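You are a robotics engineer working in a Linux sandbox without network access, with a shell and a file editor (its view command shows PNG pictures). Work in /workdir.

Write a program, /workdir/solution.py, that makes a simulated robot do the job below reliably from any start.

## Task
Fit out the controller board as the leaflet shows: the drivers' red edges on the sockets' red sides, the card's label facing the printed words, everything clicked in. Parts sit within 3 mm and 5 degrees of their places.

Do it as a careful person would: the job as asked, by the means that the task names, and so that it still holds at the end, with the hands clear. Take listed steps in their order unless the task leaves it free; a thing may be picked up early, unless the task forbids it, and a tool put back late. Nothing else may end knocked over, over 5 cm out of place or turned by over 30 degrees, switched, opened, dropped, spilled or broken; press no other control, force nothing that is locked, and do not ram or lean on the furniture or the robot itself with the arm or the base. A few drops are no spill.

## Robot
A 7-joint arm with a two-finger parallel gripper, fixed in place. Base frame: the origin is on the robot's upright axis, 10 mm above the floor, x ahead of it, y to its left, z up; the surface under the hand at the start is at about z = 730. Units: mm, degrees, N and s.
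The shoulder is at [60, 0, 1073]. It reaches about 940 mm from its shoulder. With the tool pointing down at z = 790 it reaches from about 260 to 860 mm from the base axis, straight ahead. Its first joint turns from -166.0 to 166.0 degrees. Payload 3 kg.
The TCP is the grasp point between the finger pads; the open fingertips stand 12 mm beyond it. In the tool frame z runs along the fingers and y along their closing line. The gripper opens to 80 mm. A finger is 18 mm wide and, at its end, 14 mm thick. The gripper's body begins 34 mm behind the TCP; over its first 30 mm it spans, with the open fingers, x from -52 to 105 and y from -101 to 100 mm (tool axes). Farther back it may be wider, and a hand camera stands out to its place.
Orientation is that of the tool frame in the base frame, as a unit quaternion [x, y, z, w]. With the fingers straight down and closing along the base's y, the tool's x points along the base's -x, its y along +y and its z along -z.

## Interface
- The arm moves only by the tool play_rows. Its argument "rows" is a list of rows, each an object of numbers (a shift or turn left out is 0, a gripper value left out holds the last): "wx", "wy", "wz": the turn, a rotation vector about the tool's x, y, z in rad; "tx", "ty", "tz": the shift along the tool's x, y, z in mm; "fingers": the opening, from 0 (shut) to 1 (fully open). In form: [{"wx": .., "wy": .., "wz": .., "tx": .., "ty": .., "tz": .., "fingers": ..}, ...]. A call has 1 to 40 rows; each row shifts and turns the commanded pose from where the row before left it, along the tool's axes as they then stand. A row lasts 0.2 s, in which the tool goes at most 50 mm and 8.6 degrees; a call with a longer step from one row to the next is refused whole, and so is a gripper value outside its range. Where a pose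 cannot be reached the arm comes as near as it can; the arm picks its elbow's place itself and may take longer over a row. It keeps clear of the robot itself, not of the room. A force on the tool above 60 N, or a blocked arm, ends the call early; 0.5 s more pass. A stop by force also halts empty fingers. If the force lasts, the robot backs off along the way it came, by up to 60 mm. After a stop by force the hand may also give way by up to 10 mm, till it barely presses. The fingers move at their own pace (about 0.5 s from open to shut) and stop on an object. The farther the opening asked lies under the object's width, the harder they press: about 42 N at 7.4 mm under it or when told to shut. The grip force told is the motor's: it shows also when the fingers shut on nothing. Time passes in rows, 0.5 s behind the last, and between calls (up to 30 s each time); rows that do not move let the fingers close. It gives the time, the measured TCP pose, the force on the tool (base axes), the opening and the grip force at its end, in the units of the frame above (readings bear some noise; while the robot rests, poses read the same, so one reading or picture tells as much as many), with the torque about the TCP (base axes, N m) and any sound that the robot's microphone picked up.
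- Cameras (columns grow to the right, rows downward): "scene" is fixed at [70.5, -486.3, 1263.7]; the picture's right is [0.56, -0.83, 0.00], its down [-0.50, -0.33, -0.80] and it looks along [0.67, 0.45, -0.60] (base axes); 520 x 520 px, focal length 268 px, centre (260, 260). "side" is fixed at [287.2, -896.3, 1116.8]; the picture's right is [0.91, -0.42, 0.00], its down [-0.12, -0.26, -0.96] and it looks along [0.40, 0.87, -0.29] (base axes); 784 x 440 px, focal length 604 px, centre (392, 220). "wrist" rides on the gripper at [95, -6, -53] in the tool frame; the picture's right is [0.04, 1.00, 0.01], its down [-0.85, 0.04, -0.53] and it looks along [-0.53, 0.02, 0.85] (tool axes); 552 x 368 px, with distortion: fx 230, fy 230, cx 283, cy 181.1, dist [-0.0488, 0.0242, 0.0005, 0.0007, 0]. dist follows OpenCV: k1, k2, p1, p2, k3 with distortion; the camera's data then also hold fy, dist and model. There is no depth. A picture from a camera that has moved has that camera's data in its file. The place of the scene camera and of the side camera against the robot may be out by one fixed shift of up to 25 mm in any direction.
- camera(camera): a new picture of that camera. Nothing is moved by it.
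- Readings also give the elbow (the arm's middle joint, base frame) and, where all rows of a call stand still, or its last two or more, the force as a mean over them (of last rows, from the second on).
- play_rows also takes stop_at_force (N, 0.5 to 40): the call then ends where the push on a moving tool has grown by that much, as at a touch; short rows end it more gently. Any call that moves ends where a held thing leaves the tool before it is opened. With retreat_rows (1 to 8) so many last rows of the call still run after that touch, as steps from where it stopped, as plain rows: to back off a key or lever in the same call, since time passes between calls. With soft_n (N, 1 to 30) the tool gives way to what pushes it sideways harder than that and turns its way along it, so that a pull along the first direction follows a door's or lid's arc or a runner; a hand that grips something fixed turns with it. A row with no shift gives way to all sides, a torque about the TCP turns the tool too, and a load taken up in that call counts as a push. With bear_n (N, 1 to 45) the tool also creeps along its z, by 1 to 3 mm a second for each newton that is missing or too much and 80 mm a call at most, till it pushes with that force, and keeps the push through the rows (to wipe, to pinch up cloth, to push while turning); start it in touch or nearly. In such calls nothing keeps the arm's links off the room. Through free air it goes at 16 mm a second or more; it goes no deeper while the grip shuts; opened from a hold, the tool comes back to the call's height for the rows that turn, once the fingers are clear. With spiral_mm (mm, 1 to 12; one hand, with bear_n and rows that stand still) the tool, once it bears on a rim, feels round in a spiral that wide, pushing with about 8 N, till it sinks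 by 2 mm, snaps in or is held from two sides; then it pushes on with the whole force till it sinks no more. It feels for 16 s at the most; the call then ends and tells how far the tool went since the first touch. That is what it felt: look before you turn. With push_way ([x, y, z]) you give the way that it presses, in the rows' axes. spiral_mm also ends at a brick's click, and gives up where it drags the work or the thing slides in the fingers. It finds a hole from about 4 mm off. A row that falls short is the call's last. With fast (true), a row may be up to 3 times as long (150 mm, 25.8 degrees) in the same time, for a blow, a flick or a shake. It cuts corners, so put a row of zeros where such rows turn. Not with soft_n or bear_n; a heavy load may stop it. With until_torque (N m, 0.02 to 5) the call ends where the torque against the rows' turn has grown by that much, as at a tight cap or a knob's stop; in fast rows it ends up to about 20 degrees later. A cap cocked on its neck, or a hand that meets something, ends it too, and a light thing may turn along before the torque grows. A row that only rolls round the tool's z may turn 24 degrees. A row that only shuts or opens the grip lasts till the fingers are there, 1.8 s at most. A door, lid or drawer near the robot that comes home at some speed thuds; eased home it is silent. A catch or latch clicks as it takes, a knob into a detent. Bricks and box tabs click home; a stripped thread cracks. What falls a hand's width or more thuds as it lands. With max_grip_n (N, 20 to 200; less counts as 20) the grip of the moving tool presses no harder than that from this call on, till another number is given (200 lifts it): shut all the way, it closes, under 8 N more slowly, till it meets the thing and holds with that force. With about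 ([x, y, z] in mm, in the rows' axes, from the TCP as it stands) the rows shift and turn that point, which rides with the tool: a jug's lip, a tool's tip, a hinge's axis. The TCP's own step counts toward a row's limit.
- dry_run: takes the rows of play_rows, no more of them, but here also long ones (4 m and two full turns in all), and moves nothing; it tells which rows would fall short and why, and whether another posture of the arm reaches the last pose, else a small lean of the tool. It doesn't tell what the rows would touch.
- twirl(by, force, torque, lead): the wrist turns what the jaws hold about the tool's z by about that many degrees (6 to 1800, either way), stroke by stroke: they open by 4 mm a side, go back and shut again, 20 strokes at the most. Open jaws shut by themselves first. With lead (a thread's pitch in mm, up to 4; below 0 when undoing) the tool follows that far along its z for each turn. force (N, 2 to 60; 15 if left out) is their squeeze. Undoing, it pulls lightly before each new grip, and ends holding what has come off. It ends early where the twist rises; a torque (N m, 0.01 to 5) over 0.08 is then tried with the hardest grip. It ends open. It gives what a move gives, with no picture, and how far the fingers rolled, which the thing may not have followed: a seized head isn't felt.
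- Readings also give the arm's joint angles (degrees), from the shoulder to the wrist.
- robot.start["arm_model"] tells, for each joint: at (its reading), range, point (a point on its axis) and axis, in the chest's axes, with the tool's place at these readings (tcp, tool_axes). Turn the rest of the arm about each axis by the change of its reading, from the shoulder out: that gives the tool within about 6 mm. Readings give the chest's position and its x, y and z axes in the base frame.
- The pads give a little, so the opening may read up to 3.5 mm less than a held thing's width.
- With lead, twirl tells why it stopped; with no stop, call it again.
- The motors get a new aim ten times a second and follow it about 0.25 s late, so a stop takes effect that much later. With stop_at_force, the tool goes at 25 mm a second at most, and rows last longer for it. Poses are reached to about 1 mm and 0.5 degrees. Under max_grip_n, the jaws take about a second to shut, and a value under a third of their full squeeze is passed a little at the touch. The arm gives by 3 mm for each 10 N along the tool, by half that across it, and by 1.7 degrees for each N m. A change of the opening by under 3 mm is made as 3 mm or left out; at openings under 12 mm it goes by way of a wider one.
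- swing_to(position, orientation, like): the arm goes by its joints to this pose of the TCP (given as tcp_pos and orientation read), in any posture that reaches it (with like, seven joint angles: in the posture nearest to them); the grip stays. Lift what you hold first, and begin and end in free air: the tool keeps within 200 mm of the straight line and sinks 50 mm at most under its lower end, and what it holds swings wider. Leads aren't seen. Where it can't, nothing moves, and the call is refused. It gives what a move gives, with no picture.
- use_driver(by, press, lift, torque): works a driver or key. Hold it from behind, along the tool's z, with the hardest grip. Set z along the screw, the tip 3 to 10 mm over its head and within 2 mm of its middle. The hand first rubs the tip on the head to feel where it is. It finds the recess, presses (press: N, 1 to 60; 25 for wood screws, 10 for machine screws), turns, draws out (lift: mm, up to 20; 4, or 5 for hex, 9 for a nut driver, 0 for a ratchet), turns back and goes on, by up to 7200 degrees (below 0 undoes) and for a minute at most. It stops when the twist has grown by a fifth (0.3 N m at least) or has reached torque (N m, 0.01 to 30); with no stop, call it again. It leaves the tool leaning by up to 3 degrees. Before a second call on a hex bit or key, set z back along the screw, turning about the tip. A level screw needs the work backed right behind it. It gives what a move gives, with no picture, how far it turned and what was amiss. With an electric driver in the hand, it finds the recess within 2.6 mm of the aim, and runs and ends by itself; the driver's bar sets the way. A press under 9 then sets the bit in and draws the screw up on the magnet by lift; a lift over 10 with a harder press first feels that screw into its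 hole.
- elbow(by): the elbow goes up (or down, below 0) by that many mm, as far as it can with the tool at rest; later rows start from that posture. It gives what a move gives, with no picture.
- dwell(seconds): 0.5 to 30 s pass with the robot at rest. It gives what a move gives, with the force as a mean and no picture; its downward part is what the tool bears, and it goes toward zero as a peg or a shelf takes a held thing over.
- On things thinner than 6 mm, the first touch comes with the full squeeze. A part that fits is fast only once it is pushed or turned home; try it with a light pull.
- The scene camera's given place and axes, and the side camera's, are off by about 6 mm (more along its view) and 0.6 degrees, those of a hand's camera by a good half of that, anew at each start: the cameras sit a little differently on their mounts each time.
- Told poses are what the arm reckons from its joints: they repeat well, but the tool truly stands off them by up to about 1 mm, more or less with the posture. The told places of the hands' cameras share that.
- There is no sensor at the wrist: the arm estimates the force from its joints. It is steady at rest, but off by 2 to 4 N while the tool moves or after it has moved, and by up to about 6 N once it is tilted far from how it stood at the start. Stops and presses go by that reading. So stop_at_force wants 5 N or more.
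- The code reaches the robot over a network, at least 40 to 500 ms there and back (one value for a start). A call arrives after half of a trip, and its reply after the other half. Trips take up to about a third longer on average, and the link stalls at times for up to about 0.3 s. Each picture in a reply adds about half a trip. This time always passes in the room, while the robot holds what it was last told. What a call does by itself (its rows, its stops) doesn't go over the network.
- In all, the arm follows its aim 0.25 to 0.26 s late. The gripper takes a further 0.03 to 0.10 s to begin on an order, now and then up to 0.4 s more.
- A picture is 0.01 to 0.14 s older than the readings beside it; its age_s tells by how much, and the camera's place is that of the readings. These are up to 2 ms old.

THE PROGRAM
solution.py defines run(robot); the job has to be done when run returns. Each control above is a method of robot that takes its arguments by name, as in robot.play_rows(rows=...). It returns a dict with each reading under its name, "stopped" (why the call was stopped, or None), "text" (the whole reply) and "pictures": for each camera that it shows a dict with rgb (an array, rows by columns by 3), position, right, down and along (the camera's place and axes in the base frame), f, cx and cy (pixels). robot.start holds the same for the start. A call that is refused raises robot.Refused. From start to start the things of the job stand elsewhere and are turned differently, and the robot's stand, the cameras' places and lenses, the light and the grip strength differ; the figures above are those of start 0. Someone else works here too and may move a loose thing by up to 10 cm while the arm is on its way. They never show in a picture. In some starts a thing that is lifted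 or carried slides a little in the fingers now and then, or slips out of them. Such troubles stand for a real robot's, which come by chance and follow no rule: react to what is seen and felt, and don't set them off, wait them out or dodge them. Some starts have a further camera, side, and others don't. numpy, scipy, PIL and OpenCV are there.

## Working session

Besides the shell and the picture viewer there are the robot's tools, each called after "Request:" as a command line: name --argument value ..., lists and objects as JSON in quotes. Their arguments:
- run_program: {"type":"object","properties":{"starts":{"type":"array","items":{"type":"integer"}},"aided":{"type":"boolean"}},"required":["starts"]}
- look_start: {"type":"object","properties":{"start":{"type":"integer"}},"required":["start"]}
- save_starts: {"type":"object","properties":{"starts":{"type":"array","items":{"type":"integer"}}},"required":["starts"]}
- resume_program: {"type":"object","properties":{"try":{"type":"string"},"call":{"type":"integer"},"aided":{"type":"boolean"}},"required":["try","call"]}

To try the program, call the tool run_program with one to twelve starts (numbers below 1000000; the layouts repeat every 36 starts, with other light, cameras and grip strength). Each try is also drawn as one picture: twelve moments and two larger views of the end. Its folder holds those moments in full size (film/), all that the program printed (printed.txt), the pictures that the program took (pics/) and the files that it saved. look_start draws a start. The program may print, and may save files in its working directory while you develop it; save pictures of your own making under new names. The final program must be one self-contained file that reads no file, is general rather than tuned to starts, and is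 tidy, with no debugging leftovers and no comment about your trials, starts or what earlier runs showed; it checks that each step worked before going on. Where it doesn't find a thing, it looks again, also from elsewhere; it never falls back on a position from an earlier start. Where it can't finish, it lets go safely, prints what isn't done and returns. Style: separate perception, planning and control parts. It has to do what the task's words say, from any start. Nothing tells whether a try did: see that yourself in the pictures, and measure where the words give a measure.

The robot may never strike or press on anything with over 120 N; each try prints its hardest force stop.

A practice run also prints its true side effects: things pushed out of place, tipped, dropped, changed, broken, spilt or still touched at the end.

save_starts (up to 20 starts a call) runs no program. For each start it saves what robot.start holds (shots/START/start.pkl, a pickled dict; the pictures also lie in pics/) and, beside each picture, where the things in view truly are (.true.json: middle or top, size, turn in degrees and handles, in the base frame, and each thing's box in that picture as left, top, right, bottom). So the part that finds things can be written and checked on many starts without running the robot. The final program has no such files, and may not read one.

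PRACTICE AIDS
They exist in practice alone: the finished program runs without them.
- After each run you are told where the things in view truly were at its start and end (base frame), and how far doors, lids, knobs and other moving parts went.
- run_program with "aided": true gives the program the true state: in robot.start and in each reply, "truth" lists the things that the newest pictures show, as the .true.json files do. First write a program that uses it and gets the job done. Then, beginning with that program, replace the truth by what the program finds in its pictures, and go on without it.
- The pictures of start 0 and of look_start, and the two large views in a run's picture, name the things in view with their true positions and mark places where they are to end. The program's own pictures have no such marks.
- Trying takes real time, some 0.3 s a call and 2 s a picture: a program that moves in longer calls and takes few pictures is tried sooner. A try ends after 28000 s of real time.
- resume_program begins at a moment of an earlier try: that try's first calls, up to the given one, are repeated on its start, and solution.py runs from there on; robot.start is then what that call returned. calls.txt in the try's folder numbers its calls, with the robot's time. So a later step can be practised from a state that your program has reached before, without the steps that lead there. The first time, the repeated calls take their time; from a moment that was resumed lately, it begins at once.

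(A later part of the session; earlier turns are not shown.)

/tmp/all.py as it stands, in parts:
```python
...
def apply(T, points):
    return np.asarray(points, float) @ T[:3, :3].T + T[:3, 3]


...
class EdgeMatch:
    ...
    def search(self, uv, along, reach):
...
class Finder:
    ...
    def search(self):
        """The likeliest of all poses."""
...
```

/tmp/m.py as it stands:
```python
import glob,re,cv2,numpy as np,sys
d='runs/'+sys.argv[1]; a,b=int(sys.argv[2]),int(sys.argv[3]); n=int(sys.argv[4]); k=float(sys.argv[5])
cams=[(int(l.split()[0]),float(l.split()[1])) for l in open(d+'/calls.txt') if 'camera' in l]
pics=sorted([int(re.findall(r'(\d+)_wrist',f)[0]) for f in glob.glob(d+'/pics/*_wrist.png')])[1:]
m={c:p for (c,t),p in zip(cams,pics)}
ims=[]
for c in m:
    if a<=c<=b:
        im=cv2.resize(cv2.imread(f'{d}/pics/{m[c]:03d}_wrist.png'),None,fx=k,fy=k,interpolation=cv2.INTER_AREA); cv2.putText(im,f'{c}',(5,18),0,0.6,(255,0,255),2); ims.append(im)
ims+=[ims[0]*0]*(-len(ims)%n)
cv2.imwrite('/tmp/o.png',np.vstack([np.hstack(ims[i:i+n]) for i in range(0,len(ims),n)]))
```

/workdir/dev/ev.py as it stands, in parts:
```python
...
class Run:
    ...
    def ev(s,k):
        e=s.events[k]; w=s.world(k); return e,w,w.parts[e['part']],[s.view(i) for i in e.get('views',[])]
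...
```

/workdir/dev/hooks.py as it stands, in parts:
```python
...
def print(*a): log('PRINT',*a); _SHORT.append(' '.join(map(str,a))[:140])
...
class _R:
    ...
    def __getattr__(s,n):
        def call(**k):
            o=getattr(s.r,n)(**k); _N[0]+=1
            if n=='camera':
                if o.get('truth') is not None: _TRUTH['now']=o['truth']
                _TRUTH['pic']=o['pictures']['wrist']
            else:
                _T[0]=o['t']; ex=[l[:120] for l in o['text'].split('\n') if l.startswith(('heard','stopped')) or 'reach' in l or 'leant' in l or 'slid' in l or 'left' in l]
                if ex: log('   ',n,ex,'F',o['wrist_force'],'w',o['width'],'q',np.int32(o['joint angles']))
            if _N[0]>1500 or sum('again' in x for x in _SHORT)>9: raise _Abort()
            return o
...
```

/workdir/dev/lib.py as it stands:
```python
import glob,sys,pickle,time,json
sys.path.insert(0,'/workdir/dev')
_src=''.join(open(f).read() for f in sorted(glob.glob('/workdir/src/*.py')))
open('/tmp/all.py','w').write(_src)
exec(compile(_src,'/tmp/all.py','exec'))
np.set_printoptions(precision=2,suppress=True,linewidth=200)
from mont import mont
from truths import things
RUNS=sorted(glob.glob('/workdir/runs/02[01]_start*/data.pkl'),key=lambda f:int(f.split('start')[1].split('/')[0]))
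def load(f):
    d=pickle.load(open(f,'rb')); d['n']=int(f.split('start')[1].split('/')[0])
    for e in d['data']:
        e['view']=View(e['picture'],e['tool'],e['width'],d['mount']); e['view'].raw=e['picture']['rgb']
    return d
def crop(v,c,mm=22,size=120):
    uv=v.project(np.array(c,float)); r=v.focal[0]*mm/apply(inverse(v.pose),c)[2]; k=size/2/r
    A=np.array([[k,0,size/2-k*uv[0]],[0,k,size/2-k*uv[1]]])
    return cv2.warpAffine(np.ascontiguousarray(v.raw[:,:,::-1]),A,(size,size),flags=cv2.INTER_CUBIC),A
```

Request:
run_program --starts '[1157,1077,2003,2042,2081,2120,2159,2198,2237,2276,2315,2354]'

```text
start 1157: the program ran to its end; ended at 2060 s after 1278 calls; force stops 0; side effects: none; picture: runs/043_start1157/film.png
truly, at the start (base frame, mm): stepper driver middle [567.0, -54.0, 744.0], turned 41.0 degrees; stepper driver middle [459.0, -279.0, 744.0], turned -163.0 degrees; stepper driver middle [562.0, -169.0, 748.0], turned 164.0 degrees; stepper driver middle [699.0, -344.0, 742.0], turned 18.0 degrees; stepper driver middle [652.0, -387.0, 748.0], turned 52.0 degrees; red fuse middle [459.0, -606.0, 736.0], turned 119.0 degrees; yellow fuse middle [457.0, -233.0, 736.0], turned -94.0 degrees; memory card middle [531.0, -580.0, 757.0], turned 81.0 degrees; two-way terminal plug middle [713.0, -491.0, 744.0], turned 132.0 degrees; four-way terminal plug middle [491.0, -526.0, 748.0], turned 98.0 degrees; fan bracket middle [640.0, -158.0, 758.0], turned 112.0 degrees; controller board middle [566.0, -356.0, 764.0], turned -92.0 degrees; controller kit board middle [588.0, -357.0, 742.0], turned -92.0 degrees
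truly, at the end (base frame, mm): stepper driver middle [597.0, -406.0, 764.0], turned -92.0 degrees; stepper driver middle [600.0, -317.0, 764.0], turned -92.0 degrees; stepper driver middle [599.0, -361.0, 764.0], turned -92.0 degrees; stepper driver middle [598.0, -384.0, 764.0], turned -92.0 degrees; stepper driver middle [599.0, -339.0, 764.0], turned -92.0 degrees; red fuse middle [553.0, -297.0, 762.0], turned 88.0 degrees; yellow fuse middle [552.0, -326.0, 762.0], turned -92.0 degrees; memory card middle [551.0, -360.0, 766.0], turned -92.0 degrees; two-way terminal plug middle [549.0, -389.0, 762.0], turned -93.0 degrees; four-way terminal plug middle [548.0, -421.0, 762.0], turned -92.0 degrees; fan bracket middle [599.0, -361.0, 785.0], turned 88.0 degrees; controller board middle [576.0, -361.0, 764.0], turned -92.0 degrees; controller kit board middle [599.0, -362.0, 742.0], turned -92.0 degrees; controller leaflet middle [851.0, -412.0, 866.0], turned -90.0 degrees
All parts are clicked in.

start 1077: the program ran to its end; ended at 1410 s after 931 calls; force stops 0; side effects: none; picture: runs/043_start1077/film.png
truly, at the start (base frame, mm): stepper driver middle [481.0, -184.0, 754.0], turned 59.0 degrees; stepper driver middle [554.0, 28.0, 754.0], turned 149.0 degrees; stepper driver middle [464.0, -93.0, 753.0], turned -145.0 degrees; stepper driver middle [737.0, -87.0, 750.0], turned -23.0 degrees; stepper driver middle [722.0, -247.0, 750.0], turned 6.0 degrees; red fuse middle [487.0, -510.0, 746.0], turned -80.0 degrees; yellow fuse middle [634.0, -513.0, 754.0], turned -86.0 degrees; memory card middle [524.0, -524.0, 767.0], turned 87.0 degrees; two-way terminal plug middle [700.0, -483.0, 758.0], turned -158.0 degrees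; four-way terminal plug middle [522.0, -393.0, 758.0], turned 55.0 degrees; fan bracket middle [659.0, -59.0, 768.0], turned -85.0 degrees; controller board middle [575.0, -266.0, 774.0], turned -87.0 degrees; controller kit board middle [597.0, -264.0, 753.0], turned -87.0 degrees
truly, at the end (base frame, mm): stepper driver middle [599.0, -221.0, 774.0], turned -86.0 degrees; stepper driver middle [603.0, -288.0, 774.0], turned -86.0 degrees; stepper driver middle [600.0, -243.0, 774.0], turned -87.0 degrees; stepper driver middle [604.0, -311.0, 774.0], turned -87.0 degrees; stepper driver middle [602.0, -266.0, 774.0], turned -87.0 degrees; red fuse middle [549.0, -205.0, 772.0], turned -87.0 degrees; yellow fuse middle [551.0, -235.0, 772.0], turned 93.0 degrees; memory card middle [553.0, -269.0, 776.0], turned -86.0 degrees; two-way terminal plug middle [555.0, -299.0, 772.0], turned 93.0 degrees; four-way terminal plug middle [557.0, -331.0, 772.0], turned 94.0 degrees; fan bracket middle [602.0, -266.0, 796.0], turned 93.0 degrees; controller board middle [579.0, -267.0, 774.0], turned -87.0 degrees; controller kit board middle [601.0, -266.0, 753.0], turned -87.0 degrees; controller leaflet middle [883.0, -390.0, 876.0], turned -81.0 degrees
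All parts are clicked in.

start 2003: the program ran to its end; ended at 1442 s after 936 calls; force stops 0; side effects: none; picture: runs/043_start2003/film.png
truly, at the start (base frame, mm): stepper driver middle [603.0, 41.0, 750.0], turned 119.0 degrees; stepper driver middle [575.0, -53.0, 754.0], turned -102.0 degrees; stepper driver middle [685.0, 76.0, 741.0], turned -134.0 degrees; stepper driver middle [609.0, -101.0, 750.0], turned 83.0 degrees; stepper driver middle [699.0, -316.0, 750.0], turned 39.0 degrees; red fuse middle [511.0, -169.0, 741.0], turned 33.0 degrees; yellow fuse middle [499.0, -356.0, 737.0], turned 169.0 degrees; memory card middle [522.0, -466.0, 758.0], turned 90.0 degrees; two-way terminal plug middle [651.0, -407.0, 749.0], turned 175.0 degrees; four-way terminal plug middle [628.0, -441.0, 749.0], turned -101.0 degrees; fan bracket middle [691.0, -41.0, 759.0], turned -93.0 degrees; controller board middle [602.0, -226.0, 765.0], turned -93.0 degrees; controller kit board middle [624.0, -227.0, 744.0], turned -93.0 degrees
truly, at the end (base frame, mm): stepper driver middle [624.0, -251.0, 765.0], turned -93.0 degrees; stepper driver middle [625.0, -228.0, 765.0], turned -93.0 degrees; stepper driver middle [623.0, -274.0, 765.0], turned -93.0 degrees; stepper driver middle [626.0, -205.0, 765.0], turned -93.0 degrees; stepper driver middle [627.0, -183.0, 765.0], turned -93.0 degrees; red fuse middle [579.0, -161.0, 764.0], turned 87.0 degrees; yellow fuse middle [578.0, -191.0, 764.0], turned 87.0 degrees; memory card middle [576.0, -226.0, 767.0], turned -93.0 degrees; two-way terminal plug middle [574.0, -256.0, 764.0], turned 87.0 degrees; four-way terminal plug middle [573.0, -288.0, 764.0], turned 87.0 degrees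; fan bracket middle [625.0, -228.0, 788.0], turned 87.0 degrees; controller board middle [602.0, -227.0, 765.0], turned -93.0 degrees; controller kit board middle [625.0, -228.0, 744.0], turned -93.0 degrees; controller leaflet middle [916.0, -349.0, 867.0], turned -96.0 degrees
the card: the part slipped out; trying again.
All parts are clicked in.

start 2042: the program ran to its end; ended at 1536 s after 896 calls; force stops 0; side effects: none; picture: runs/043_start2042/film.png
truly, at the start (base frame, mm): stepper driver middle [410.0, 502.0, 763.0], turned 17.0 degrees; stepper driver middle [411.0, 587.0, 756.0], turned 138.0 degrees; stepper driver middle [424.0, 331.0, 754.0], turned -121.0 degrees; stepper driver middle [439.0, 462.0, 767.0], turned -41.0 degrees; stepper driver middle [688.0, 391.0, 763.0], turned 18.0 degrees; red fuse middle [720.0, 158.0, 758.0], turned 90.0 degrees; yellow fuse middle [675.0, 134.0, 758.0], turned 115.0 degrees; memory card middle [734.0, 89.0, 772.0], turned 134.0 degrees; two-way terminal plug middle [712.0, 340.0, 762.0], turned 46.0 degrees; four-way terminal plug middle [849.0, 183.0, 762.0], turned 8.0 degrees; fan bracket middle [508.0, 510.0, 773.0], turned -66.0 degrees; controller board middle [592.0, 318.0, 779.0], turned -46.0 degrees; yellow towel middle [307.0, 729.0, 772.0], its own corners [[260.0, 822.0, 755.0], [243.0, 695.0, 748.0], [372.0, 624.0, 749.0], [310.0, 798.0, 762.0]], 20% lying open; controller kit board middle [609.0, 335.0, 756.0], turned -46.0 degrees
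truly, at the end (base frame, mm): stepper driver middle [628.0, 317.0, 779.0], turned -47.0 degrees; stepper driver middle [644.0, 300.0, 779.0], turned -46.0 degrees; stepper driver middle [578.0, 369.0, 779.0], turned -46.0 degrees; stepper driver middle [595.0, 351.0, 779.0], turned -46.0 degrees; stepper driver middle [611.0, 334.0, 779.0], turned -46.0 degrees; red fuse middle [527.0, 347.0, 777.0], turned 134.0 degrees; yellow fuse middle [549.0, 324.0, 777.0], turned 134.0 degrees; memory card middle [574.0, 298.0, 781.0], turned -46.0 degrees; two-way terminal plug middle [596.0, 275.0, 777.0], turned 134.0 degrees; four-way terminal plug middle [620.0, 251.0, 777.0], turned 134.0 degrees; fan bracket middle [611.0, 334.0, 803.0], turned -46.0 degrees; controller board middle [594.0, 318.0, 779.0], turned -46.0 degrees; controller kit board middle [611.0, 335.0, 756.0], turned -46.0 degrees; controller leaflet middle [852.0, 457.0, 879.0], turned -36.0 degrees
All parts are clicked in.

start 2081: the program ran to its end; ended at 4443 s after 3006 calls; force stops 0; side effects: none; picture: runs/043_start2081/film.png
truly, at the start (base frame, mm): stepper driver middle [494.0, -215.0, 750.0], turned -28.0 degrees; stepper driver middle [530.0, -166.0, 750.0], turned 80.0 degrees; stepper driver middle [519.0, -73.0, 750.0], turned -8.0 degrees; stepper driver middle [728.0, -200.0, 745.0], turned -76.0 degrees; stepper driver middle [647.0, -447.0, 750.0], turned -56.0 degrees; red fuse middle [548.0, -214.0, 745.0], turned 62.0 degrees; yellow fuse middle [533.0, -481.0, 745.0], turned 23.0 degrees; memory card middle [512.0, -573.0, 759.0], turned 90.0 degrees; two-way terminal plug middle [570.0, -464.0, 749.0], turned -176.0 degrees; four-way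 terminal plug middle [637.0, -601.0, 749.0], turned -51.0 degrees; fan bracket middle [649.0, -132.0, 760.0], turned 71.0 degrees; controller board middle [551.0, -337.0, 766.0], turned -94.0 degrees; controller kit board middle [575.0, -339.0, 743.0], turned -94.0 degrees; yellow towel middle [666.0, 150.0, 759.0], its own corners [[703.0, 247.0, 742.0], [597.0, 175.0, 735.0], [631.0, 31.0, 737.0], [718.0, 194.0, 749.0]], 20% lying open
truly, at the end (base frame, mm): stepper driver middle [581.0, -294.0, 766.0], turned -94.0 degrees; stepper driver middle [579.0, -318.0, 766.0], turned -94.0 degrees; stepper driver middle [576.0, -365.0, 766.0], turned -94.0 degrees; stepper driver middle [574.0, -389.0, 766.0], turned -94.0 degrees; stepper driver middle [577.0, -341.0, 766.0], turned -94.0 degrees; red fuse middle [397.0, -325.0, 736.0], turned 161.0 degrees; yellow fuse middle [451.0, -507.0, 740.0], turned 86.0 degrees; memory card middle [526.0, -338.0, 768.0], turned -94.0 degrees; two-way terminal plug middle [524.0, -370.0, 764.0], turned -94.0 degrees; four-way terminal plug middle [522.0, -403.0, 764.0], turned -94.0 degrees; fan bracket middle [577.0, -341.0, 789.0], turned -94.0 degrees; controller board middle [554.0, -340.0, 766.0], turned -94.0 degrees; controller kit board middle [577.0, -341.0, 743.0], turned -94.0 degrees; controller leaflet middle [791.0, -530.0, 867.0], turned -94.0 degrees
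driver 4: the part slipped out; trying again.
driver 4: the part has slid in the fingers; trying again.
the red fuse: the part did not go into its holder; trying again.
the red fuse: the part slipped out; trying again.
the red fuse: the part slipped out; trying again.
the red fuse: the part slipped out; trying again.
the yellow fuse: the fingers did not close on the part as planned; trying again.
the yellow fuse: the fingers did not close on the part as planned; trying again.
the yellow fuse: the part slipped out; trying again.
the yellow fuse: the part slipped out; trying again.
the yellow fuse: the part slipped out; trying again.
the yellow fuse: the fingers did not close on the part as planned; trying again.
the fan: the part has slid in the fingers; trying again.
the fan: the part has slid in the fingers; trying again.
the fan: the part slipped out; trying again.
Not done: the red fuse, the yellow fuse

start 2120: the program ran to its end; ended at 1563 s after 957 calls; force stops 0; side effects: none; picture: runs/043_start2120/film.png
truly, at the start (base frame, mm): stepper driver middle [396.0, 560.0, 751.0], turned -117.0 degrees; stepper driver middle [431.0, 329.0, 743.0], turned 179.0 degrees; stepper driver middle [344.0, 580.0, 743.0], turned 130.0 degrees; stepper driver middle [582.0, 544.0, 743.0], turned -58.0 degrees; stepper driver middle [661.0, 386.0, 751.0], turned 175.0 degrees; red fuse middle [604.0, 241.0, 747.0], turned -118.0 degrees; yellow fuse middle [731.0, 185.0, 747.0], turned 71.0 degrees; memory card middle [698.0, 143.0, 760.0], turned 149.0 degrees; two-way terminal plug middle [691.0, 332.0, 751.0], turned 11.0 degrees; four-way terminal plug middle [609.0, 169.0, 742.0], turned 174.0 degrees; fan bracket middle [482.0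, 557.0, 761.0], turned -46.0 degrees; controller board middle [555.0, 368.0, 767.0], turned -46.0 degrees; controller kit board middle [571.0, 383.0, 745.0], turned -46.0 degrees
truly, at the end (base frame, mm): stepper driver middle [589.0, 369.0, 767.0], turned -46.0 degrees; stepper driver middle [543.0, 417.0, 767.0], turned -46.0 degrees; stepper driver middle [605.0, 353.0, 767.0], turned -46.0 degrees; stepper driver middle [574.0, 385.0, 767.0], turned -46.0 degrees; stepper driver middle [558.0, 401.0, 767.0], turned -46.0 degrees; red fuse middle [495.0, 397.0, 765.0], turned 134.0 degrees; yellow fuse middle [515.0, 376.0, 765.0], turned 134.0 degrees; memory card middle [539.0, 351.0, 769.0], turned -46.0 degrees; two-way terminal plug middle [559.0, 330.0, 765.0], turned 134.0 degrees; four-way terminal plug middle [581.0, 307.0, 765.0], turned 134.0 degrees; fan bracket middle [574.0, 385.0, 789.0], turned -46.0 degrees; controller board middle [558.0, 369.0, 767.0], turned -46.0 degrees; controller kit board middle [573.0, 385.0, 745.0], turned -46.0 degrees; controller leaflet middle [827.0, 494.0, 869.0], turned -47.0 degrees
driver 2: the fingers did not close on the part as planned; trying again.
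All parts are clicked in.

start 2159: the program ran to its end; ended at 1447 s after 915 calls; force stops 2, the hardest at 72 N; side effects: none; picture: runs/043_start2159/film.png
truly, at the start (base frame, mm): stepper driver middle [560.0, -131.0, 758.0], turned -106.0 degrees; stepper driver middle [511.0, -69.0, 758.0], turned -6.0 degrees; stepper driver middle [621.0, -21.0, 758.0], turned -37.0 degrees; stepper driver middle [711.0, -140.0, 754.0], turned -166.0 degrees; stepper driver middle [529.0, -439.0, 758.0], turned -152.0 degrees; red fuse middle [638.0, -514.0, 754.0], turned 92.0 degrees; yellow fuse middle [528.0, -507.0, 754.0], turned 167.0 degrees; memory card middle [496.0, -525.0, 767.0], turned 89.0 degrees; two-way terminal plug middle [709.0, -190.0, 750.0], turned 44.0 degrees; four-way terminal plug middle [586.0, -515.0, 758.0], turned 35.0 degrees; fan bracket middle [650.0, -104.0, 768.0], turned -96.0 degrees; yellow towel middle [683.0, 203.0, 768.0], its own corners [[724.0, 299.0, 752.0], [615.0, 230.0, 744.0], [644.0, 85.0, 746.0], [737.0, 245.0, 759.0]], 20% lying open
truly, at the end (base frame, mm): stepper driver middle [583.0, -263.0, 774.0], turned -96.0 degrees; stepper driver middle [581.0, -286.0, 774.0], turned -96.0 degrees; stepper driver middle [576.0, -330.0, 774.0], turned -96.0 degrees; stepper driver middle [578.0, -308.0, 774.0], turned -96.0 degrees; stepper driver middle [585.0, -241.0, 774.0], turned -96.0 degrees; red fuse middle [540.0, -218.0, 772.0], turned 84.0 degrees; yellow fuse middle [536.0, -247.0, 772.0], turned 84.0 degrees; memory card middle [533.0, -280.0, 775.0], turned -96.0 degrees; two-way terminal plug middle [530.0, -310.0, 772.0], turned -96.0 degrees; four-way terminal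 plug middle [526.0, -341.0, 772.0], turned -96.0 degrees; fan bracket middle [581.0, -286.0, 795.0], turned 84.0 degrees; controller board middle [559.0, -283.0, 774.0], turned -96.0 degrees; controller kit board middle [580.0, -285.0, 752.0], turned -96.0 degrees; controller leaflet middle [826.0, -400.0, 876.0], turned -100.0 degrees
All parts are clicked in.

start 2198: the program ran to its end; ended at 1361 s after 906 calls; force stops 0; side effects: none; picture: runs/043_start2198/film.png
truly, at the start (base frame, mm): stepper driver middle [363.0, 541.0, 760.0], turned -29.0 degrees; stepper driver middle [336.0, 482.0, 760.0], turned -162.0 degrees; stepper driver middle [390.0, 466.0, 760.0], turned 61.0 degrees; stepper driver middle [554.0, 572.0, 756.0], turned 116.0 degrees; stepper driver middle [605.0, 507.0, 760.0], turned -157.0 degrees; red fuse middle [841.0, 221.0, 747.0], turned -39.0 degrees; yellow fuse middle [777.0, 216.0, 755.0], turned 48.0 degrees; memory card middle [734.0, 200.0, 768.0], turned 157.0 degrees; two-way terminal plug middle [747.0, 351.0, 759.0], turned -128.0 degrees; four-way terminal plug middle [835.0, 289.0, 759.0], turned 144.0 degrees; fan bracket middle [485.0, 558.0, 769.0], turned -40.0 degrees
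truly, at the end (base frame, mm): stepper driver middle [621.0, 384.0, 776.0], turned -40.0 degrees; stepper driver middle [586.0, 413.0, 776.0], turned -40.0 degrees; stepper driver middle [569.0, 427.0, 776.0], turned -40.0 degrees; stepper driver middle [639.0, 369.0, 776.0], turned -40.0 degrees; stepper driver middle [604.0, 398.0, 776.0], turned -40.0 degrees; red fuse middle [522.0, 401.0, 774.0], turned 140.0 degrees; yellow fuse middle [546.0, 382.0, 774.0], turned 140.0 degrees; memory card middle [572.0, 360.0, 777.0], turned -40.0 degrees; two-way terminal plug middle [595.0, 341.0, 774.0], turned 140.0 degrees; four-way terminal plug middle [620.0, 320.0, 774.0], turned -40.0 degrees; fan bracket middle [604.0, 398.0, 798.0], turned 140.0 degrees; controller board middle [589.0, 381.0, 775.0], turned -40.0 degrees; controller kit board middle [603.0, 398.0, 754.0], turned -40.0 degrees; controller leaflet middle [840.0, 550.0, 877.0], turned -35.0 degrees
All parts are clicked in.

start 2237: the program ran to its end; ended at 1542 s after 918 calls; force stops 0; side effects: none; picture: runs/043_start2237/film.png
truly, at the start (base frame, mm): stepper driver middle [563.0, -58.0, 744.0], turned 39.0 degrees; stepper driver middle [459.0, -279.0, 744.0], turned -163.0 degrees; stepper driver middle [561.0, -168.0, 748.0], turned 166.0 degrees; stepper driver middle [716.0, -330.0, 740.0], turned -61.0 degrees; stepper driver middle [652.0, -387.0, 748.0], turned 52.0 degrees; red fuse middle [459.0, -606.0, 736.0], turned 119.0 degrees; yellow fuse middle [457.0, -233.0, 736.0], turned -94.0 degrees; memory card middle [531.0, -580.0, 757.0], turned 81.0 degrees; two-way terminal plug middle [703.0, -488.0, 744.0], turned 71.0 degrees; four-way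 terminal plug middle [491.0, -526.0, 748.0], turned 98.0 degrees; fan bracket middle [640.0, -158.0, 758.0], turned 112.0 degrees; controller board middle [566.0, -356.0, 764.0], turned -92.0 degrees; controller kit board middle [588.0, -357.0, 742.0], turned -92.0 degrees
truly, at the end (base frame, mm): stepper driver middle [586.0, -401.0, 764.0], turned -93.0 degrees; stepper driver middle [589.0, -313.0, 764.0], turned -92.0 degrees; stepper driver middle [588.0, -357.0, 764.0], turned -92.0 degrees; stepper driver middle [587.0, -379.0, 764.0], turned -92.0 degrees; stepper driver middle [589.0, -335.0, 764.0], turned -92.0 degrees; red fuse middle [542.0, -293.0, 762.0], turned 88.0 degrees; yellow fuse middle [541.0, -322.0, 762.0], turned 88.0 degrees; memory card middle [540.0, -355.0, 766.0], turned -92.0 degrees; two-way terminal plug middle [539.0, -385.0, 762.0], turned -92.0 degrees; four-way terminal plug middle [537.0, -416.0, 762.0], turned -92.0 degrees; fan bracket middle [588.0, -357.0, 785.0], turned 88.0 degrees; controller board middle [566.0, -356.0, 764.0], turned -92.0 degrees; controller kit board middle [588.0, -357.0, 742.0], turned -92.0 degrees; controller leaflet middle [851.0, -412.0, 866.0], turned -90.0 degrees
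All parts are clicked in.

start 2276: the program ran to its end; ended at 1391 s after 879 calls; force stops 1, the hardest at 60 N; side effects: none; picture: runs/043_start2276/film.png
truly, at the start (base frame, mm): stepper driver middle [460.0, -89.0, 750.0], turned 156.0 degrees; stepper driver middle [509.0, -9.0, 755.0], turned -172.0 degrees; stepper driver middle [605.0, 45.0, 755.0], turned -156.0 degrees; stepper driver middle [752.0, -76.0, 750.0], turned 86.0 degrees; stepper driver middle [706.0, -152.0, 748.0], turned 42.0 degrees; red fuse middle [627.0, -460.0, 750.0], turned -103.0 degrees; yellow fuse middle [512.0, -465.0, 750.0], turned 84.0 degrees; memory card middle [483.0, -489.0, 763.0], turned 80.0 degrees; two-way terminal plug middle [642.0, -285.0, 754.0], turned 121.0 degrees; four-way terminal plug middle [450.0, -360.0, 749.0], turned -110.0 degrees; fan bracket middle [654.0, -47.0, 764.0], turned -95.0 degrees; controller board middle [556.0, -230.0, 770.0], turned -95.0 degrees
truly, at the end (base frame, mm): stepper driver middle [586.0, -188.0, 770.0], turned -95.0 degrees; stepper driver middle [583.0, -210.0, 770.0], turned -96.0 degrees; stepper driver middle [579.0, -256.0, 770.0], turned -96.0 degrees; stepper driver middle [577.0, -279.0, 770.0], turned -95.0 degrees; stepper driver middle [581.0, -233.0, 770.0], turned -96.0 degrees; red fuse middle [538.0, -164.0, 768.0], turned 85.0 degrees; yellow fuse middle [535.0, -194.0, 768.0], turned 85.0 degrees; memory card middle [532.0, -229.0, 772.0], turned -95.0 degrees; two-way terminal plug middle [529.0, -259.0, 768.0], turned -95.0 degrees; four-way terminal plug middle [526.0, -291.0, 768.0], turned -95.0 degrees; fan bracket middle [581.0, -233.0, 793.0],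 turned -95.0 degrees; controller board middle [558.0, -231.0, 770.0], turned -95.0 degrees; controller kit board middle [581.0, -233.0, 748.0], turned -95.0 degrees; controller leaflet middle [823.0, -421.0, 872.0], turned -89.0 degrees
All parts are clicked in.

start 2315: the program ran to its end; ended at 1878 s after 1126 calls; force stops 0; side effects: none; picture: runs/043_start2315/film.png
truly, at the start (base frame, mm): stepper driver middle [507.0, -21.0, 749.0], turned -105.0 degrees; stepper driver middle [556.0, 69.0, 744.0], turned -81.0 degrees; stepper driver middle [507.0, -364.0, 741.0], turned -21.0 degrees; stepper driver middle [763.0, 12.0, 741.0], turned 65.0 degrees; stepper driver middle [717.0, -98.0, 745.0], turned -126.0 degrees; red fuse middle [678.0, -465.0, 745.0], turned 177.0 degrees; yellow fuse middle [573.0, -386.0, 745.0], turned -85.0 degrees; memory card middle [552.0, -473.0, 757.0], turned 112.0 degrees; two-way terminal plug middle [693.0, -254.0, 749.0], turned -102.0 degrees; four-way terminal plug middle [592.0, -357.0, 749.0], turned -9.0 degrees; fan bracket middle [654.0, 1.0, 758.0], turned 112.0 degrees; controller board middle [594.0, -219.0, 764.0], turned -85.0 degrees; controller kit board middle [616.0, -217.0, 743.0], turned -85.0 degrees; yellow towel middle [632.0, 279.0, 759.0], its own corners [[654.0, 381.0, 742.0], [560.0, 293.0, 735.0], [616.0, 156.0, 737.0], [677.0, 331.0, 750.0]], 20% lying open
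truly, at the end (base frame, mm): stepper driver middle [616.0, -197.0, 765.0], turned -85.0 degrees; stepper driver middle [620.0, -241.0, 765.0], turned -85.0 degrees; stepper driver middle [615.0, -174.0, 765.0], turned -85.0 degrees; stepper driver middle [622.0, -264.0, 765.0], turned -85.0 degrees; stepper driver middle [618.0, -219.0, 765.0], turned -85.0 degrees; red fuse middle [565.0, -160.0, 763.0], turned 95.0 degrees; yellow fuse middle [567.0, -190.0, 763.0], turned 95.0 degrees; memory card middle [570.0, -223.0, 766.0], turned -86.0 degrees; two-way terminal plug middle [572.0, -253.0, 763.0], turned -85.0 degrees; four-way terminal plug middle [575.0, -284.0, 763.0], turned -85.0 degrees; fan bracket middle [618.0, -219.0, 786.0], turned -85.0 degrees; controller board middle [596.0, -221.0, 764.0], turned -85.0 degrees; controller kit board middle [618.0, -218.0, 743.0], turned -85.0 degrees; controller leaflet middle [898.0, -312.0, 867.0], turned -81.0 degrees
driver 2: the part slipped out; trying again.
driver 4: the part slipped out; trying again.
the yellow fuse: the part slipped out; trying again.
the four-way plug: the part slipped out; trying again.
All parts are clicked in.

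start 2354: the program ran to its end; ended at 1332 s after 903 calls; force stops 0; side effects: none; picture: runs/043_start2354/film.png
truly, at the start (base frame, mm): stepper driver middle [686.0, 387.0, 755.0], turned -105.0 degrees; stepper driver middle [563.0, 293.0, 753.0], turned 179.0 degrees; stepper driver middle [565.0, 252.0, 753.0], turned 167.0 degrees; stepper driver middle [653.0, 217.0, 759.0], turned -149.0 degrees; stepper driver middle [776.0, 119.0, 759.0], turned -172.0 degrees; red fuse middle [766.0, -144.0, 755.0], turned -90.0 degrees; yellow fuse middle [580.0, 174.0, 754.0], turned 75.0 degrees; memory card middle [609.0, -161.0, 767.0], turned 106.0 degrees; two-way terminal plug middle [649.0, 262.0, 759.0], turned 124.0 degrees; four-way terminal plug middle [583.0, -84.0, 759.0], turned 152.0 degrees; fan bracket middle [738.0, 282.0, 768.0], turned -90.0 degrees
truly, at the end (base frame, mm): stepper driver middle [685.0, 54.0, 774.0], turned -90.0 degrees; stepper driver middle [685.0, 98.0, 774.0], turned -90.0 degrees; stepper driver middle [685.0, 142.0, 774.0], turned -90.0 degrees; stepper driver middle [685.0, 120.0, 774.0], turned -90.0 degrees; stepper driver middle [685.0, 76.0, 774.0], turned -90.0 degrees; red fuse middle [637.0, 161.0, 772.0], turned -90.0 degrees; yellow fuse middle [637.0, 131.0, 772.0], turned -90.0 degrees; memory card middle [637.0, 98.0, 776.0], turned -90.0 degrees; two-way terminal plug middle [637.0, 68.0, 772.0], turned 90.0 degrees; four-way terminal plug middle [637.0, 37.0, 772.0], turned 90.0 degrees; fan bracket middle [685.0, 98.0, 796.0], turned -90.0 degrees; controller board middle [663.0, 98.0, 774.0], turned -90.0 degrees; controller kit board middle [685.0, 98.0, 753.0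], turned -90.0 degrees; controller leaflet middle [971.0, 13.0, 877.0], turned -95.0 degrees
All parts are clicked in.
```

```bash
cd /workdir && cmp solution.py dev/final_v3.py.txt && cp /tmp/m.py dev/pics.py; python3 dev/pics.py 043_start2081 790 1040 7 0.45
```

```text
(no output)
```

View /tmp/o.png

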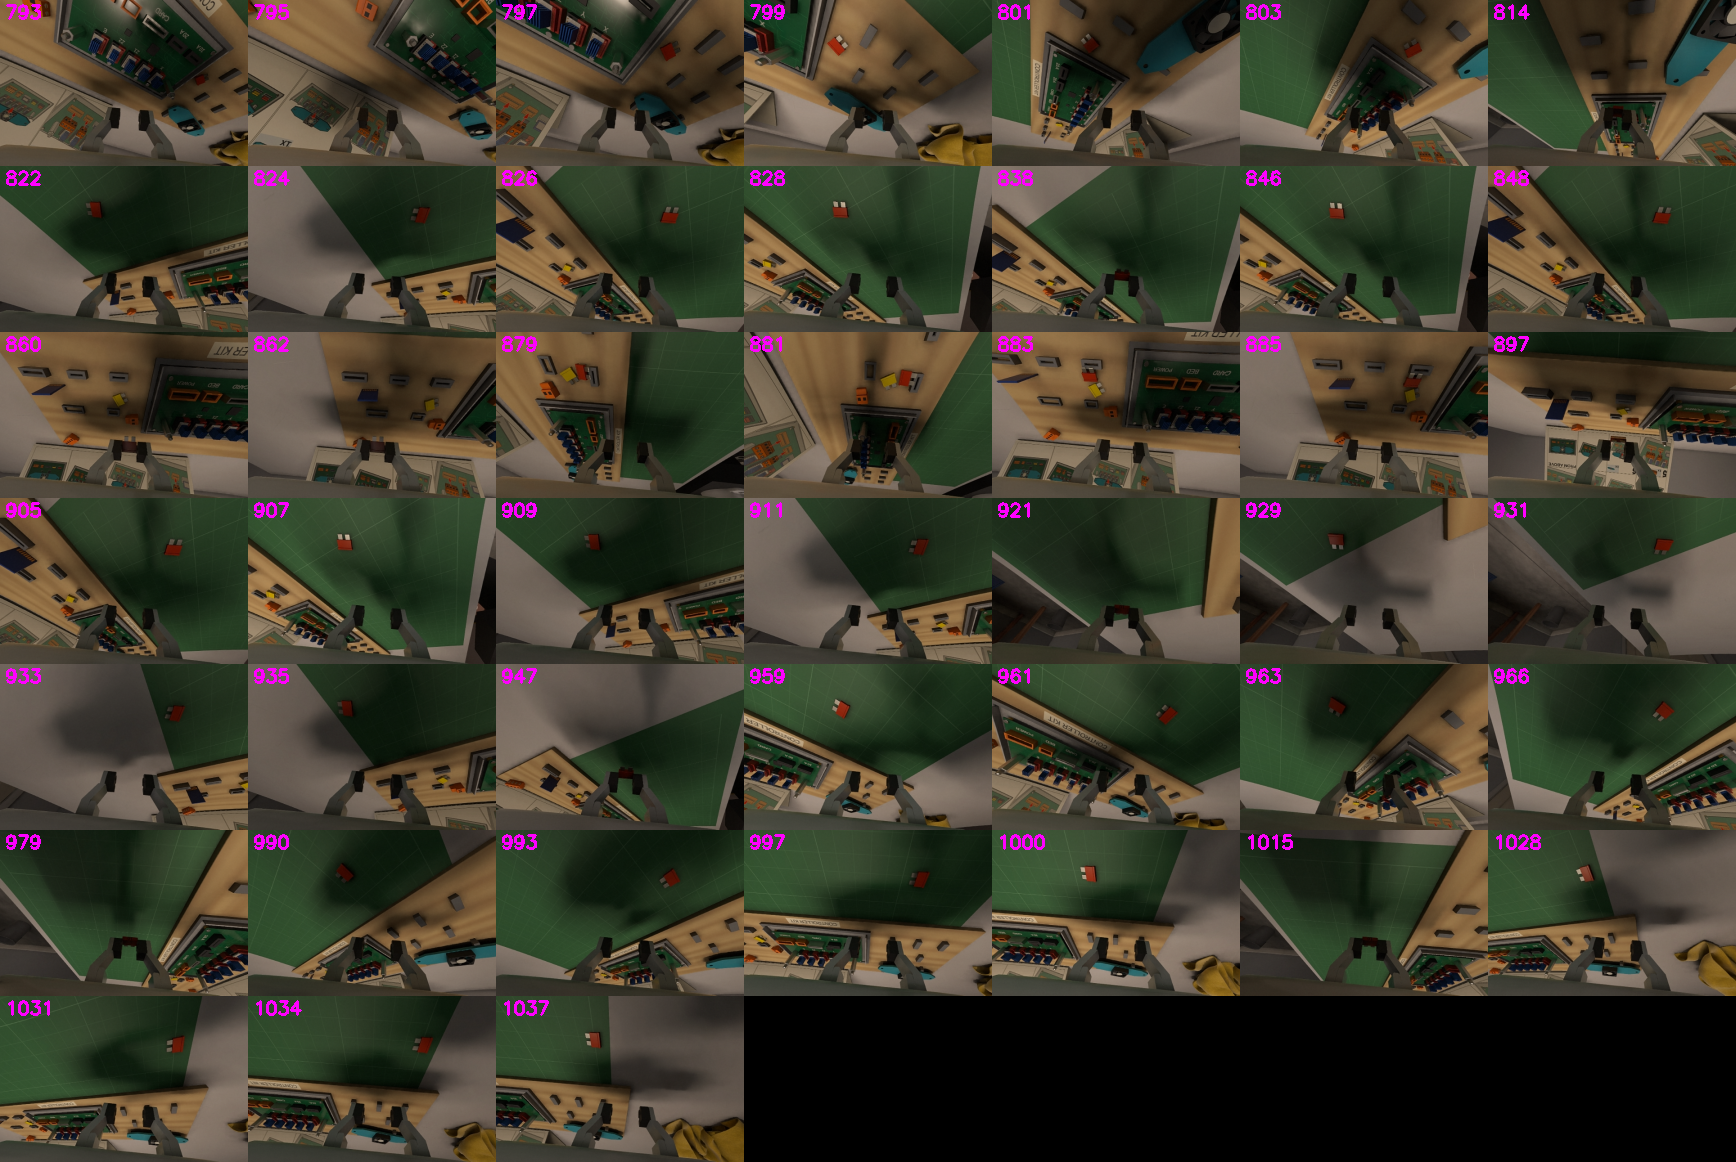

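```bash
cd /workdir && sed 's/_N\[0\]>1500/_N[0]>1150/' dev/hooks.py > /tmp/hooks.py && cat src/*.py /tmp/hooks.py > solution.py
```

```text
(no output)
```

Request:
run_program --starts '[2081]' --aided true

```text
start 2081: the program ran to its end; ended at 1896 s after 1151 calls; force stops 2, the hardest at 120 N; side effects: none; picture: runs/044_start2081/film.png
truly, at the start (base frame, mm): stepper driver middle [494.0, -215.0, 750.0], turned -28.0 degrees; stepper driver middle [530.0, -166.0, 750.0], turned 80.0 degrees; stepper driver middle [519.0, -73.0, 750.0], turned -8.0 degrees; stepper driver middle [728.0, -200.0, 745.0], turned -76.0 degrees; stepper driver middle [647.0, -447.0, 750.0], turned -56.0 degrees; red fuse middle [548.0, -214.0, 745.0], turned 62.0 degrees; yellow fuse middle [533.0, -481.0, 745.0], turned 23.0 degrees; memory card middle [512.0, -573.0, 759.0], turned 90.0 degrees; two-way terminal plug middle [570.0, -464.0, 749.0], turned -176.0 degrees; four-way terminal plug middle [637.0, -601.0, 749.0], turned -51.0 degrees; fan bracket middle [649.0, -132.0, 760.0], turned 71.0 degrees; controller board middle [551.0, -337.0, 766.0], turned -94.0 degrees; controller kit board middle [575.0, -339.0, 743.0], turned -94.0 degrees; yellow towel middle [666.0, 150.0, 759.0], its own corners [[703.0, 247.0, 742.0], [597.0, 175.0, 735.0], [631.0, 31.0, 737.0], [718.0, 194.0, 749.0]], 20% lying open
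truly, at the end (base frame, mm): stepper driver middle [579.0, -292.0, 766.0], turned -94.0 degrees; stepper driver middle [577.0, -315.0, 766.0], turned -94.0 degrees; stepper driver middle [574.0, -362.0, 766.0], turned -94.0 degrees; stepper driver middle [572.0, -386.0, 766.0], turned -94.0 degrees; stepper driver middle [576.0, -339.0, 766.0], turned -94.0 degrees; red fuse middle [335.0, -563.0, 741.0], turned 146.0 degrees; yellow fuse middle [341.0, -555.0, 736.0], turned 56.0 degrees; memory card middle [512.0, -574.0, 759.0], turned 90.0 degrees; two-way terminal plug middle [571.0, -464.0, 749.0], turned -176.0 degrees; four-way terminal plug middle [637.0, -602.0, 749.0], turned -51.0 degrees; fan bracket middle [650.0, -133.0, 760.0], turned 71.0 degrees; controller board middle [552.0, -337.0, 766.0], turned -94.0 degrees; controller kit board middle [575.0, -339.0, 743.0], turned -94.0 degrees; controller leaflet middle [791.0, -530.0, 867.0], turned -94.0 degrees
driver 2: part slipped out | search | driver 5: fingers did not close on part as planned | red fuse: part slipped out | red fuse: part slipped out | search | ABORT [sim 1896s real 1590s cpu 282s calls 1151 pics 222 rss 430]
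```

```bash
cd /workdir && cat src/*.py > solution.py; grep -B4 -A2 "passed its limit" runs/044_start2081/log.txt | sed -e 's/(the readings.*\] F/ F/' -e 's/  */ /g' | cut -c1-170; echo; head -3 runs/044_start2081/log.txt | tail -2; W=135 dev/lg 044_start2081 | sed -n '/FIT the red/,$p' | grep -E "search fuse|plan fuse" | head -16
```

```text
[126 218s] play_rows ["stopped in row 11: the force on the tool changed by as much as was asked; the commanded pose now lies on the row's line,"] F [-1.2, -0.3, 2.7] w 12
[126 218s] lower 3.5 xy [ 0. -0.1] tilt 0 F [-1.2 -0.3 2.7]
[127 219s] press 5 False h 2.5 F [-1.7 -0.6 5.8]
[133 228s] press 21 False h 3.1 F [-2.8 1.4 24. ]
[139 237s] play_rows ['heard: snap', 'stopped in row 4: the force on the tool passed its limit at 77 N F [1.0, 1.0, 0.8] w 12.9 q [ -47 37 17 115 -21 29 -101]
[139 237s] press 50 True h -5.3 F [ 2.1 -0.1 -0.7]
[146 246s] follow [28, 29] True [-2.5 -0.7] -0.70
--
[636 1031s] lower 3.6 xy [0.5 0.1] tilt -0 F [-1.4 -0.5 2.1]
[638 1034s] press 5 False h 2.6 F [-3.2 1.5 8.8]
[642 1040s] press 21 False h 3.4 F [-4.8 1.8 23. ]
[652 1054s] press 50 False h 1.8 F [-2.7 1.6 52.7]
[653 1056s] play_rows ['heard: snap', 'stopped in row 4: the force on the tool passed its limit at 120 N F [-2.8, 2.5, 2.9] w 12.9 q [ -42 41 6 106 -7 31 -118]
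[659 1064s] follow [118, 119] True [-1. 0.4] -0.37
[659 1064s] refine driver ev 101 v [118, 119] at [46.8 24.9 20.8] tilt 1 m 1.87 c 0.42 p 0.78 e 0.85 free TRUE off [ 0.4 0.8 -0.3] tilt 0

[25 43s]     lower 17.7 xy [0.3 0.5] tilt -0 F [-2.4  1.2  3. ]
[26 44s]     press 5 False h 16.7 F [-1.4  1.6  6.3]
[663 1070s] search fuser ev 102 v [120, 121] at [-122.5 -13.1 -0.8] tilt 87 m 2.08 c 0.97 p 0.77 e 0.87 free T [ 0.2 0.7 -0.8] tilt 88
[667 1078s] search fuser ev 103 v [120, 121, 122, 123] at [-122.5 -13.2 -0.8] tilt 87 m 2.00 c 0.86 p 0.77 e 0.92 free T [ 0.1 0.6 -0.8
[667 1078s] plan fuser ev 104 shift tilt -0 yaw -103 m -0.49 bite 0.07 w 18.4 open 35.8 0.9s
[688 1113s] search fuser ev 106 v [125, 126] at [ 170.7 -198.8 -9.6] tilt 88 m 1.95 c 0.86 p 0.74 e 0.87 free T [ 0.4 0.4 -0.7] tilt 88
[692 1120s] search fuser ev 107 v [125, 126, 127, 128] at [ 170.5 -198.7 -9.2] tilt 88 m 1.87 c 0.83 p 0.74 e 0.80 free T [ 0.5 0.6 -0.
[692 1120s] plan fuser ev 108 lay tilt -0 yaw -135 m 0.15 bite 0.10 w 18.7 open 31.7 0.3s
[692 1120s] plan fuser ev 109 lay tilt -0 yaw -135 m 0.15 bite 0.10 w 18.7 open 31.7 0.3s
[712 1153s] search fuser ev 111 v [130, 131] at [ 163.3 -198. -9.4] tilt 89 m 1.94 c 0.79 p 0.67 e 0.96 free T [-0.2 0.7 -0.4] tilt 88
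[716 1160s] search fuser ev 112 v [130, 131, 132, 133] at [ 163.2 -198. -9.1] tilt 88 m 1.95 c 0.82 p 0.70 e 0.91 free T [-0.2 0.8 -0.2
[716 1160s] plan fuser ev 113 lay tilt -0 yaw 56 m 0.16 bite 0.10 w 18.7 open 31.7 0.3s
[716 1160s] plan fuser ev 114 lay tilt -0 yaw 56 m 0.16 bite 0.10 w 18.7 open 31.7 0.2s
[738 1192s] search fuser ev 116 v [135, 136] at [ 242.1 -197.7 -6.9] tilt 88 m 2.00 c 0.78 p 0.71 e 0.76 rest T [-0.3 0.1 2.1] tilt 88
[738 1192s] plan fuser ev 117 stand tilt -48 yaw 55 m 0.08 bite 0.13 w 18.7 open 31.7 0.1s
[775 1245s] search fuser ev 119 v [139, 140] at [148.3 -24.7 3. ] tilt 99 m 1.92 c 0.76 p 0.65 e 0.86 free T [ 1.6 0.4 -0. ] tilt 109
[779 1253s] search fuser ev 120 v [139, 140, 141, 142] at [147.8 -24.6 2.1] tilt 88 m 1.71 c 0.71 p 0.55 e 0.62 rest T [ 1.5 0.8 -0.9] 
[779 1253s] plan fuser ev 121 lay tilt -42 yaw -173 m 0.12 bite 0.14 w 18.7 open 31.7 0.2s
```

```bash
cd /workdir/dev && cat > hts2.py <<'E'
from ev import *
import re
for f in sorted(glob.glob('/workdir/runs/03[57]_start*/log.txt')+glob.glob('/workdir/runs/04*/log.txt')):
    t=open(f).read(); r=Run(f.split('/')[-2]); k=next(i for i,e in enumerate(r.events) if e['what']=='refine'); e,w,part,vs=r.ev(k)
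    home=apply(w.home(w.seats[0]),part.shape.middle); z=min((x['centre'] for x in vs[-1].truth if 'driver' in x['name']),key=lambda c:np.linalg.norm(home-c))[2]
    first=re.search(r'lower (\S+) xy.*F (\[.*\])\n.*press 5 False h (\S+)',t)
    off=[float(x.split()[-1]) for x in re.findall(r'\]\s+off \[(.*)\]',t)][:5]
    print(f.split('start')[1].split('/')[0].ljust(4),'s %.3f rise %5.1f world-true %4.1f seen-world %4.1f'%(w.scale,float(first[3])-14,home[2]-z,np.mean(off)),re.findall(r'limit at (\d+)',t) or '')
E
./py hts2.py | paste - - ; sed -n 1p ../runs/044_start2081/log.txt | cut -c1-60,150-300; W=120 ./lg 044_start2081 | grep -E "press (21|50)" | head -10
```

```text
33   s 0.936 rise   1.5 world-true  0.6 seen-world  0.2 	41   s 0.927 rise  -4.6 world-true  0.2 seen-world  0.9 
42   s 0.976 rise  -0.4 world-true  0.1 seen-world  0.4 ['60']	43   s 0.955 rise  -3.8 world-true  0.1 seen-world  0.4 
44   s 0.953 rise   6.9 world-true  0.3 seen-world  0.1 	45   s 0.971 rise   2.4 world-true -0.5 seen-world  0.2 
46   s 0.975 rise  -5.9 world-true  0.5 seen-world  0.2 ['60']	47   s 0.931 rise   1.4 world-true -0.1 seen-world  0.5 
48   s 0.988 rise -12.7 world-true  0.0 seen-world  0.5 ['60']	49   s 0.950 rise   4.4 world-true  0.4 seen-world  0.6 
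50   s 0.924 rise   2.0 world-true  0.5 seen-world  0.9 	51   s 0.944 rise   0.0 world-true -0.3 seen-world  0.7 
52   s 0.951 rise   5.0 world-true -0.1 seen-world  0.2 	53   s 0.967 rise  -4.3 world-true  0.8 seen-world  0.3 
54   s 0.982 rise   4.3 world-true  0.3 seen-world  0.6 	55   s 0.949 rise  -2.4 world-true  0.0 seen-world  0.2 
56   s 0.972 rise   1.7 world-true  0.9 seen-world  1.3 ['72', '61']	57   s 0.940 rise  -2.7 world-true -0.0 seen-world  0.4 
58   s 0.999 rise   2.3 world-true  0.3 seen-world  0.8 	59   s 0.955 rise   1.0 world-true  0.8 seen-world  0.8 
60   s 0.997 rise   3.9 world-true  0.2 seen-world  0.9 ['70']	61   s 0.973 rise  -1.4 world-true  0.2 seen-world  0.2 
62   s 0.996 rise   3.2 world-true  0.5 seen-world  0.8 ['60', '60']	65   s 0.983 rise   1.1 world-true  0.1 seen-world  0.3 
496  s 0.968 rise   1.9 world-true  0.5 seen-world  0.6 	1077 s 0.935 rise   8.2 world-true  0.6 seen-world  0.1 
1157 s 0.922 rise  -1.6 world-true -1.1 seen-world  1.8 	2081 s 0.984 rise   2.7 world-true  2.1 seen-world -2.4 ['77', '120']
[25 43s]     play_rows ["stopped in row 17: the force on the [-2.4, 1.2, 3.0] w 0.0 q [  96  -60 -124  105  -64   52  -80]
[133 228s] press 21 False h 3.1 F [-2.8 1.4 24. ]
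[139 237s] press 50 True h -5.3 F [ 2.1 -0.1 -0.7]
[298 486s] press 21 True h -1.9 F [-2.6 2.3 17.9]
[298 486s] press 50 True h -1.9 F [-2.6 2.3 17.9]
[394 638s] press 21 True h 0.0 F [-3.3 1.5 15.2]
[394 638s] press 50 True h 0.0 F [-3.3 1.5 15.2]
[505 808s] press 21 True h -2.0 F [-2.6 0.9 17.8]
[505 808s] press 50 True h -2.0 F [-2.6 0.9 17.8]
[642 1040s] press 21 False h 3.4 F [-4.8 1.8 23. ]
[652 1054s] press 50 False h 1.8 F [-2.7 1.6 52.7]
```

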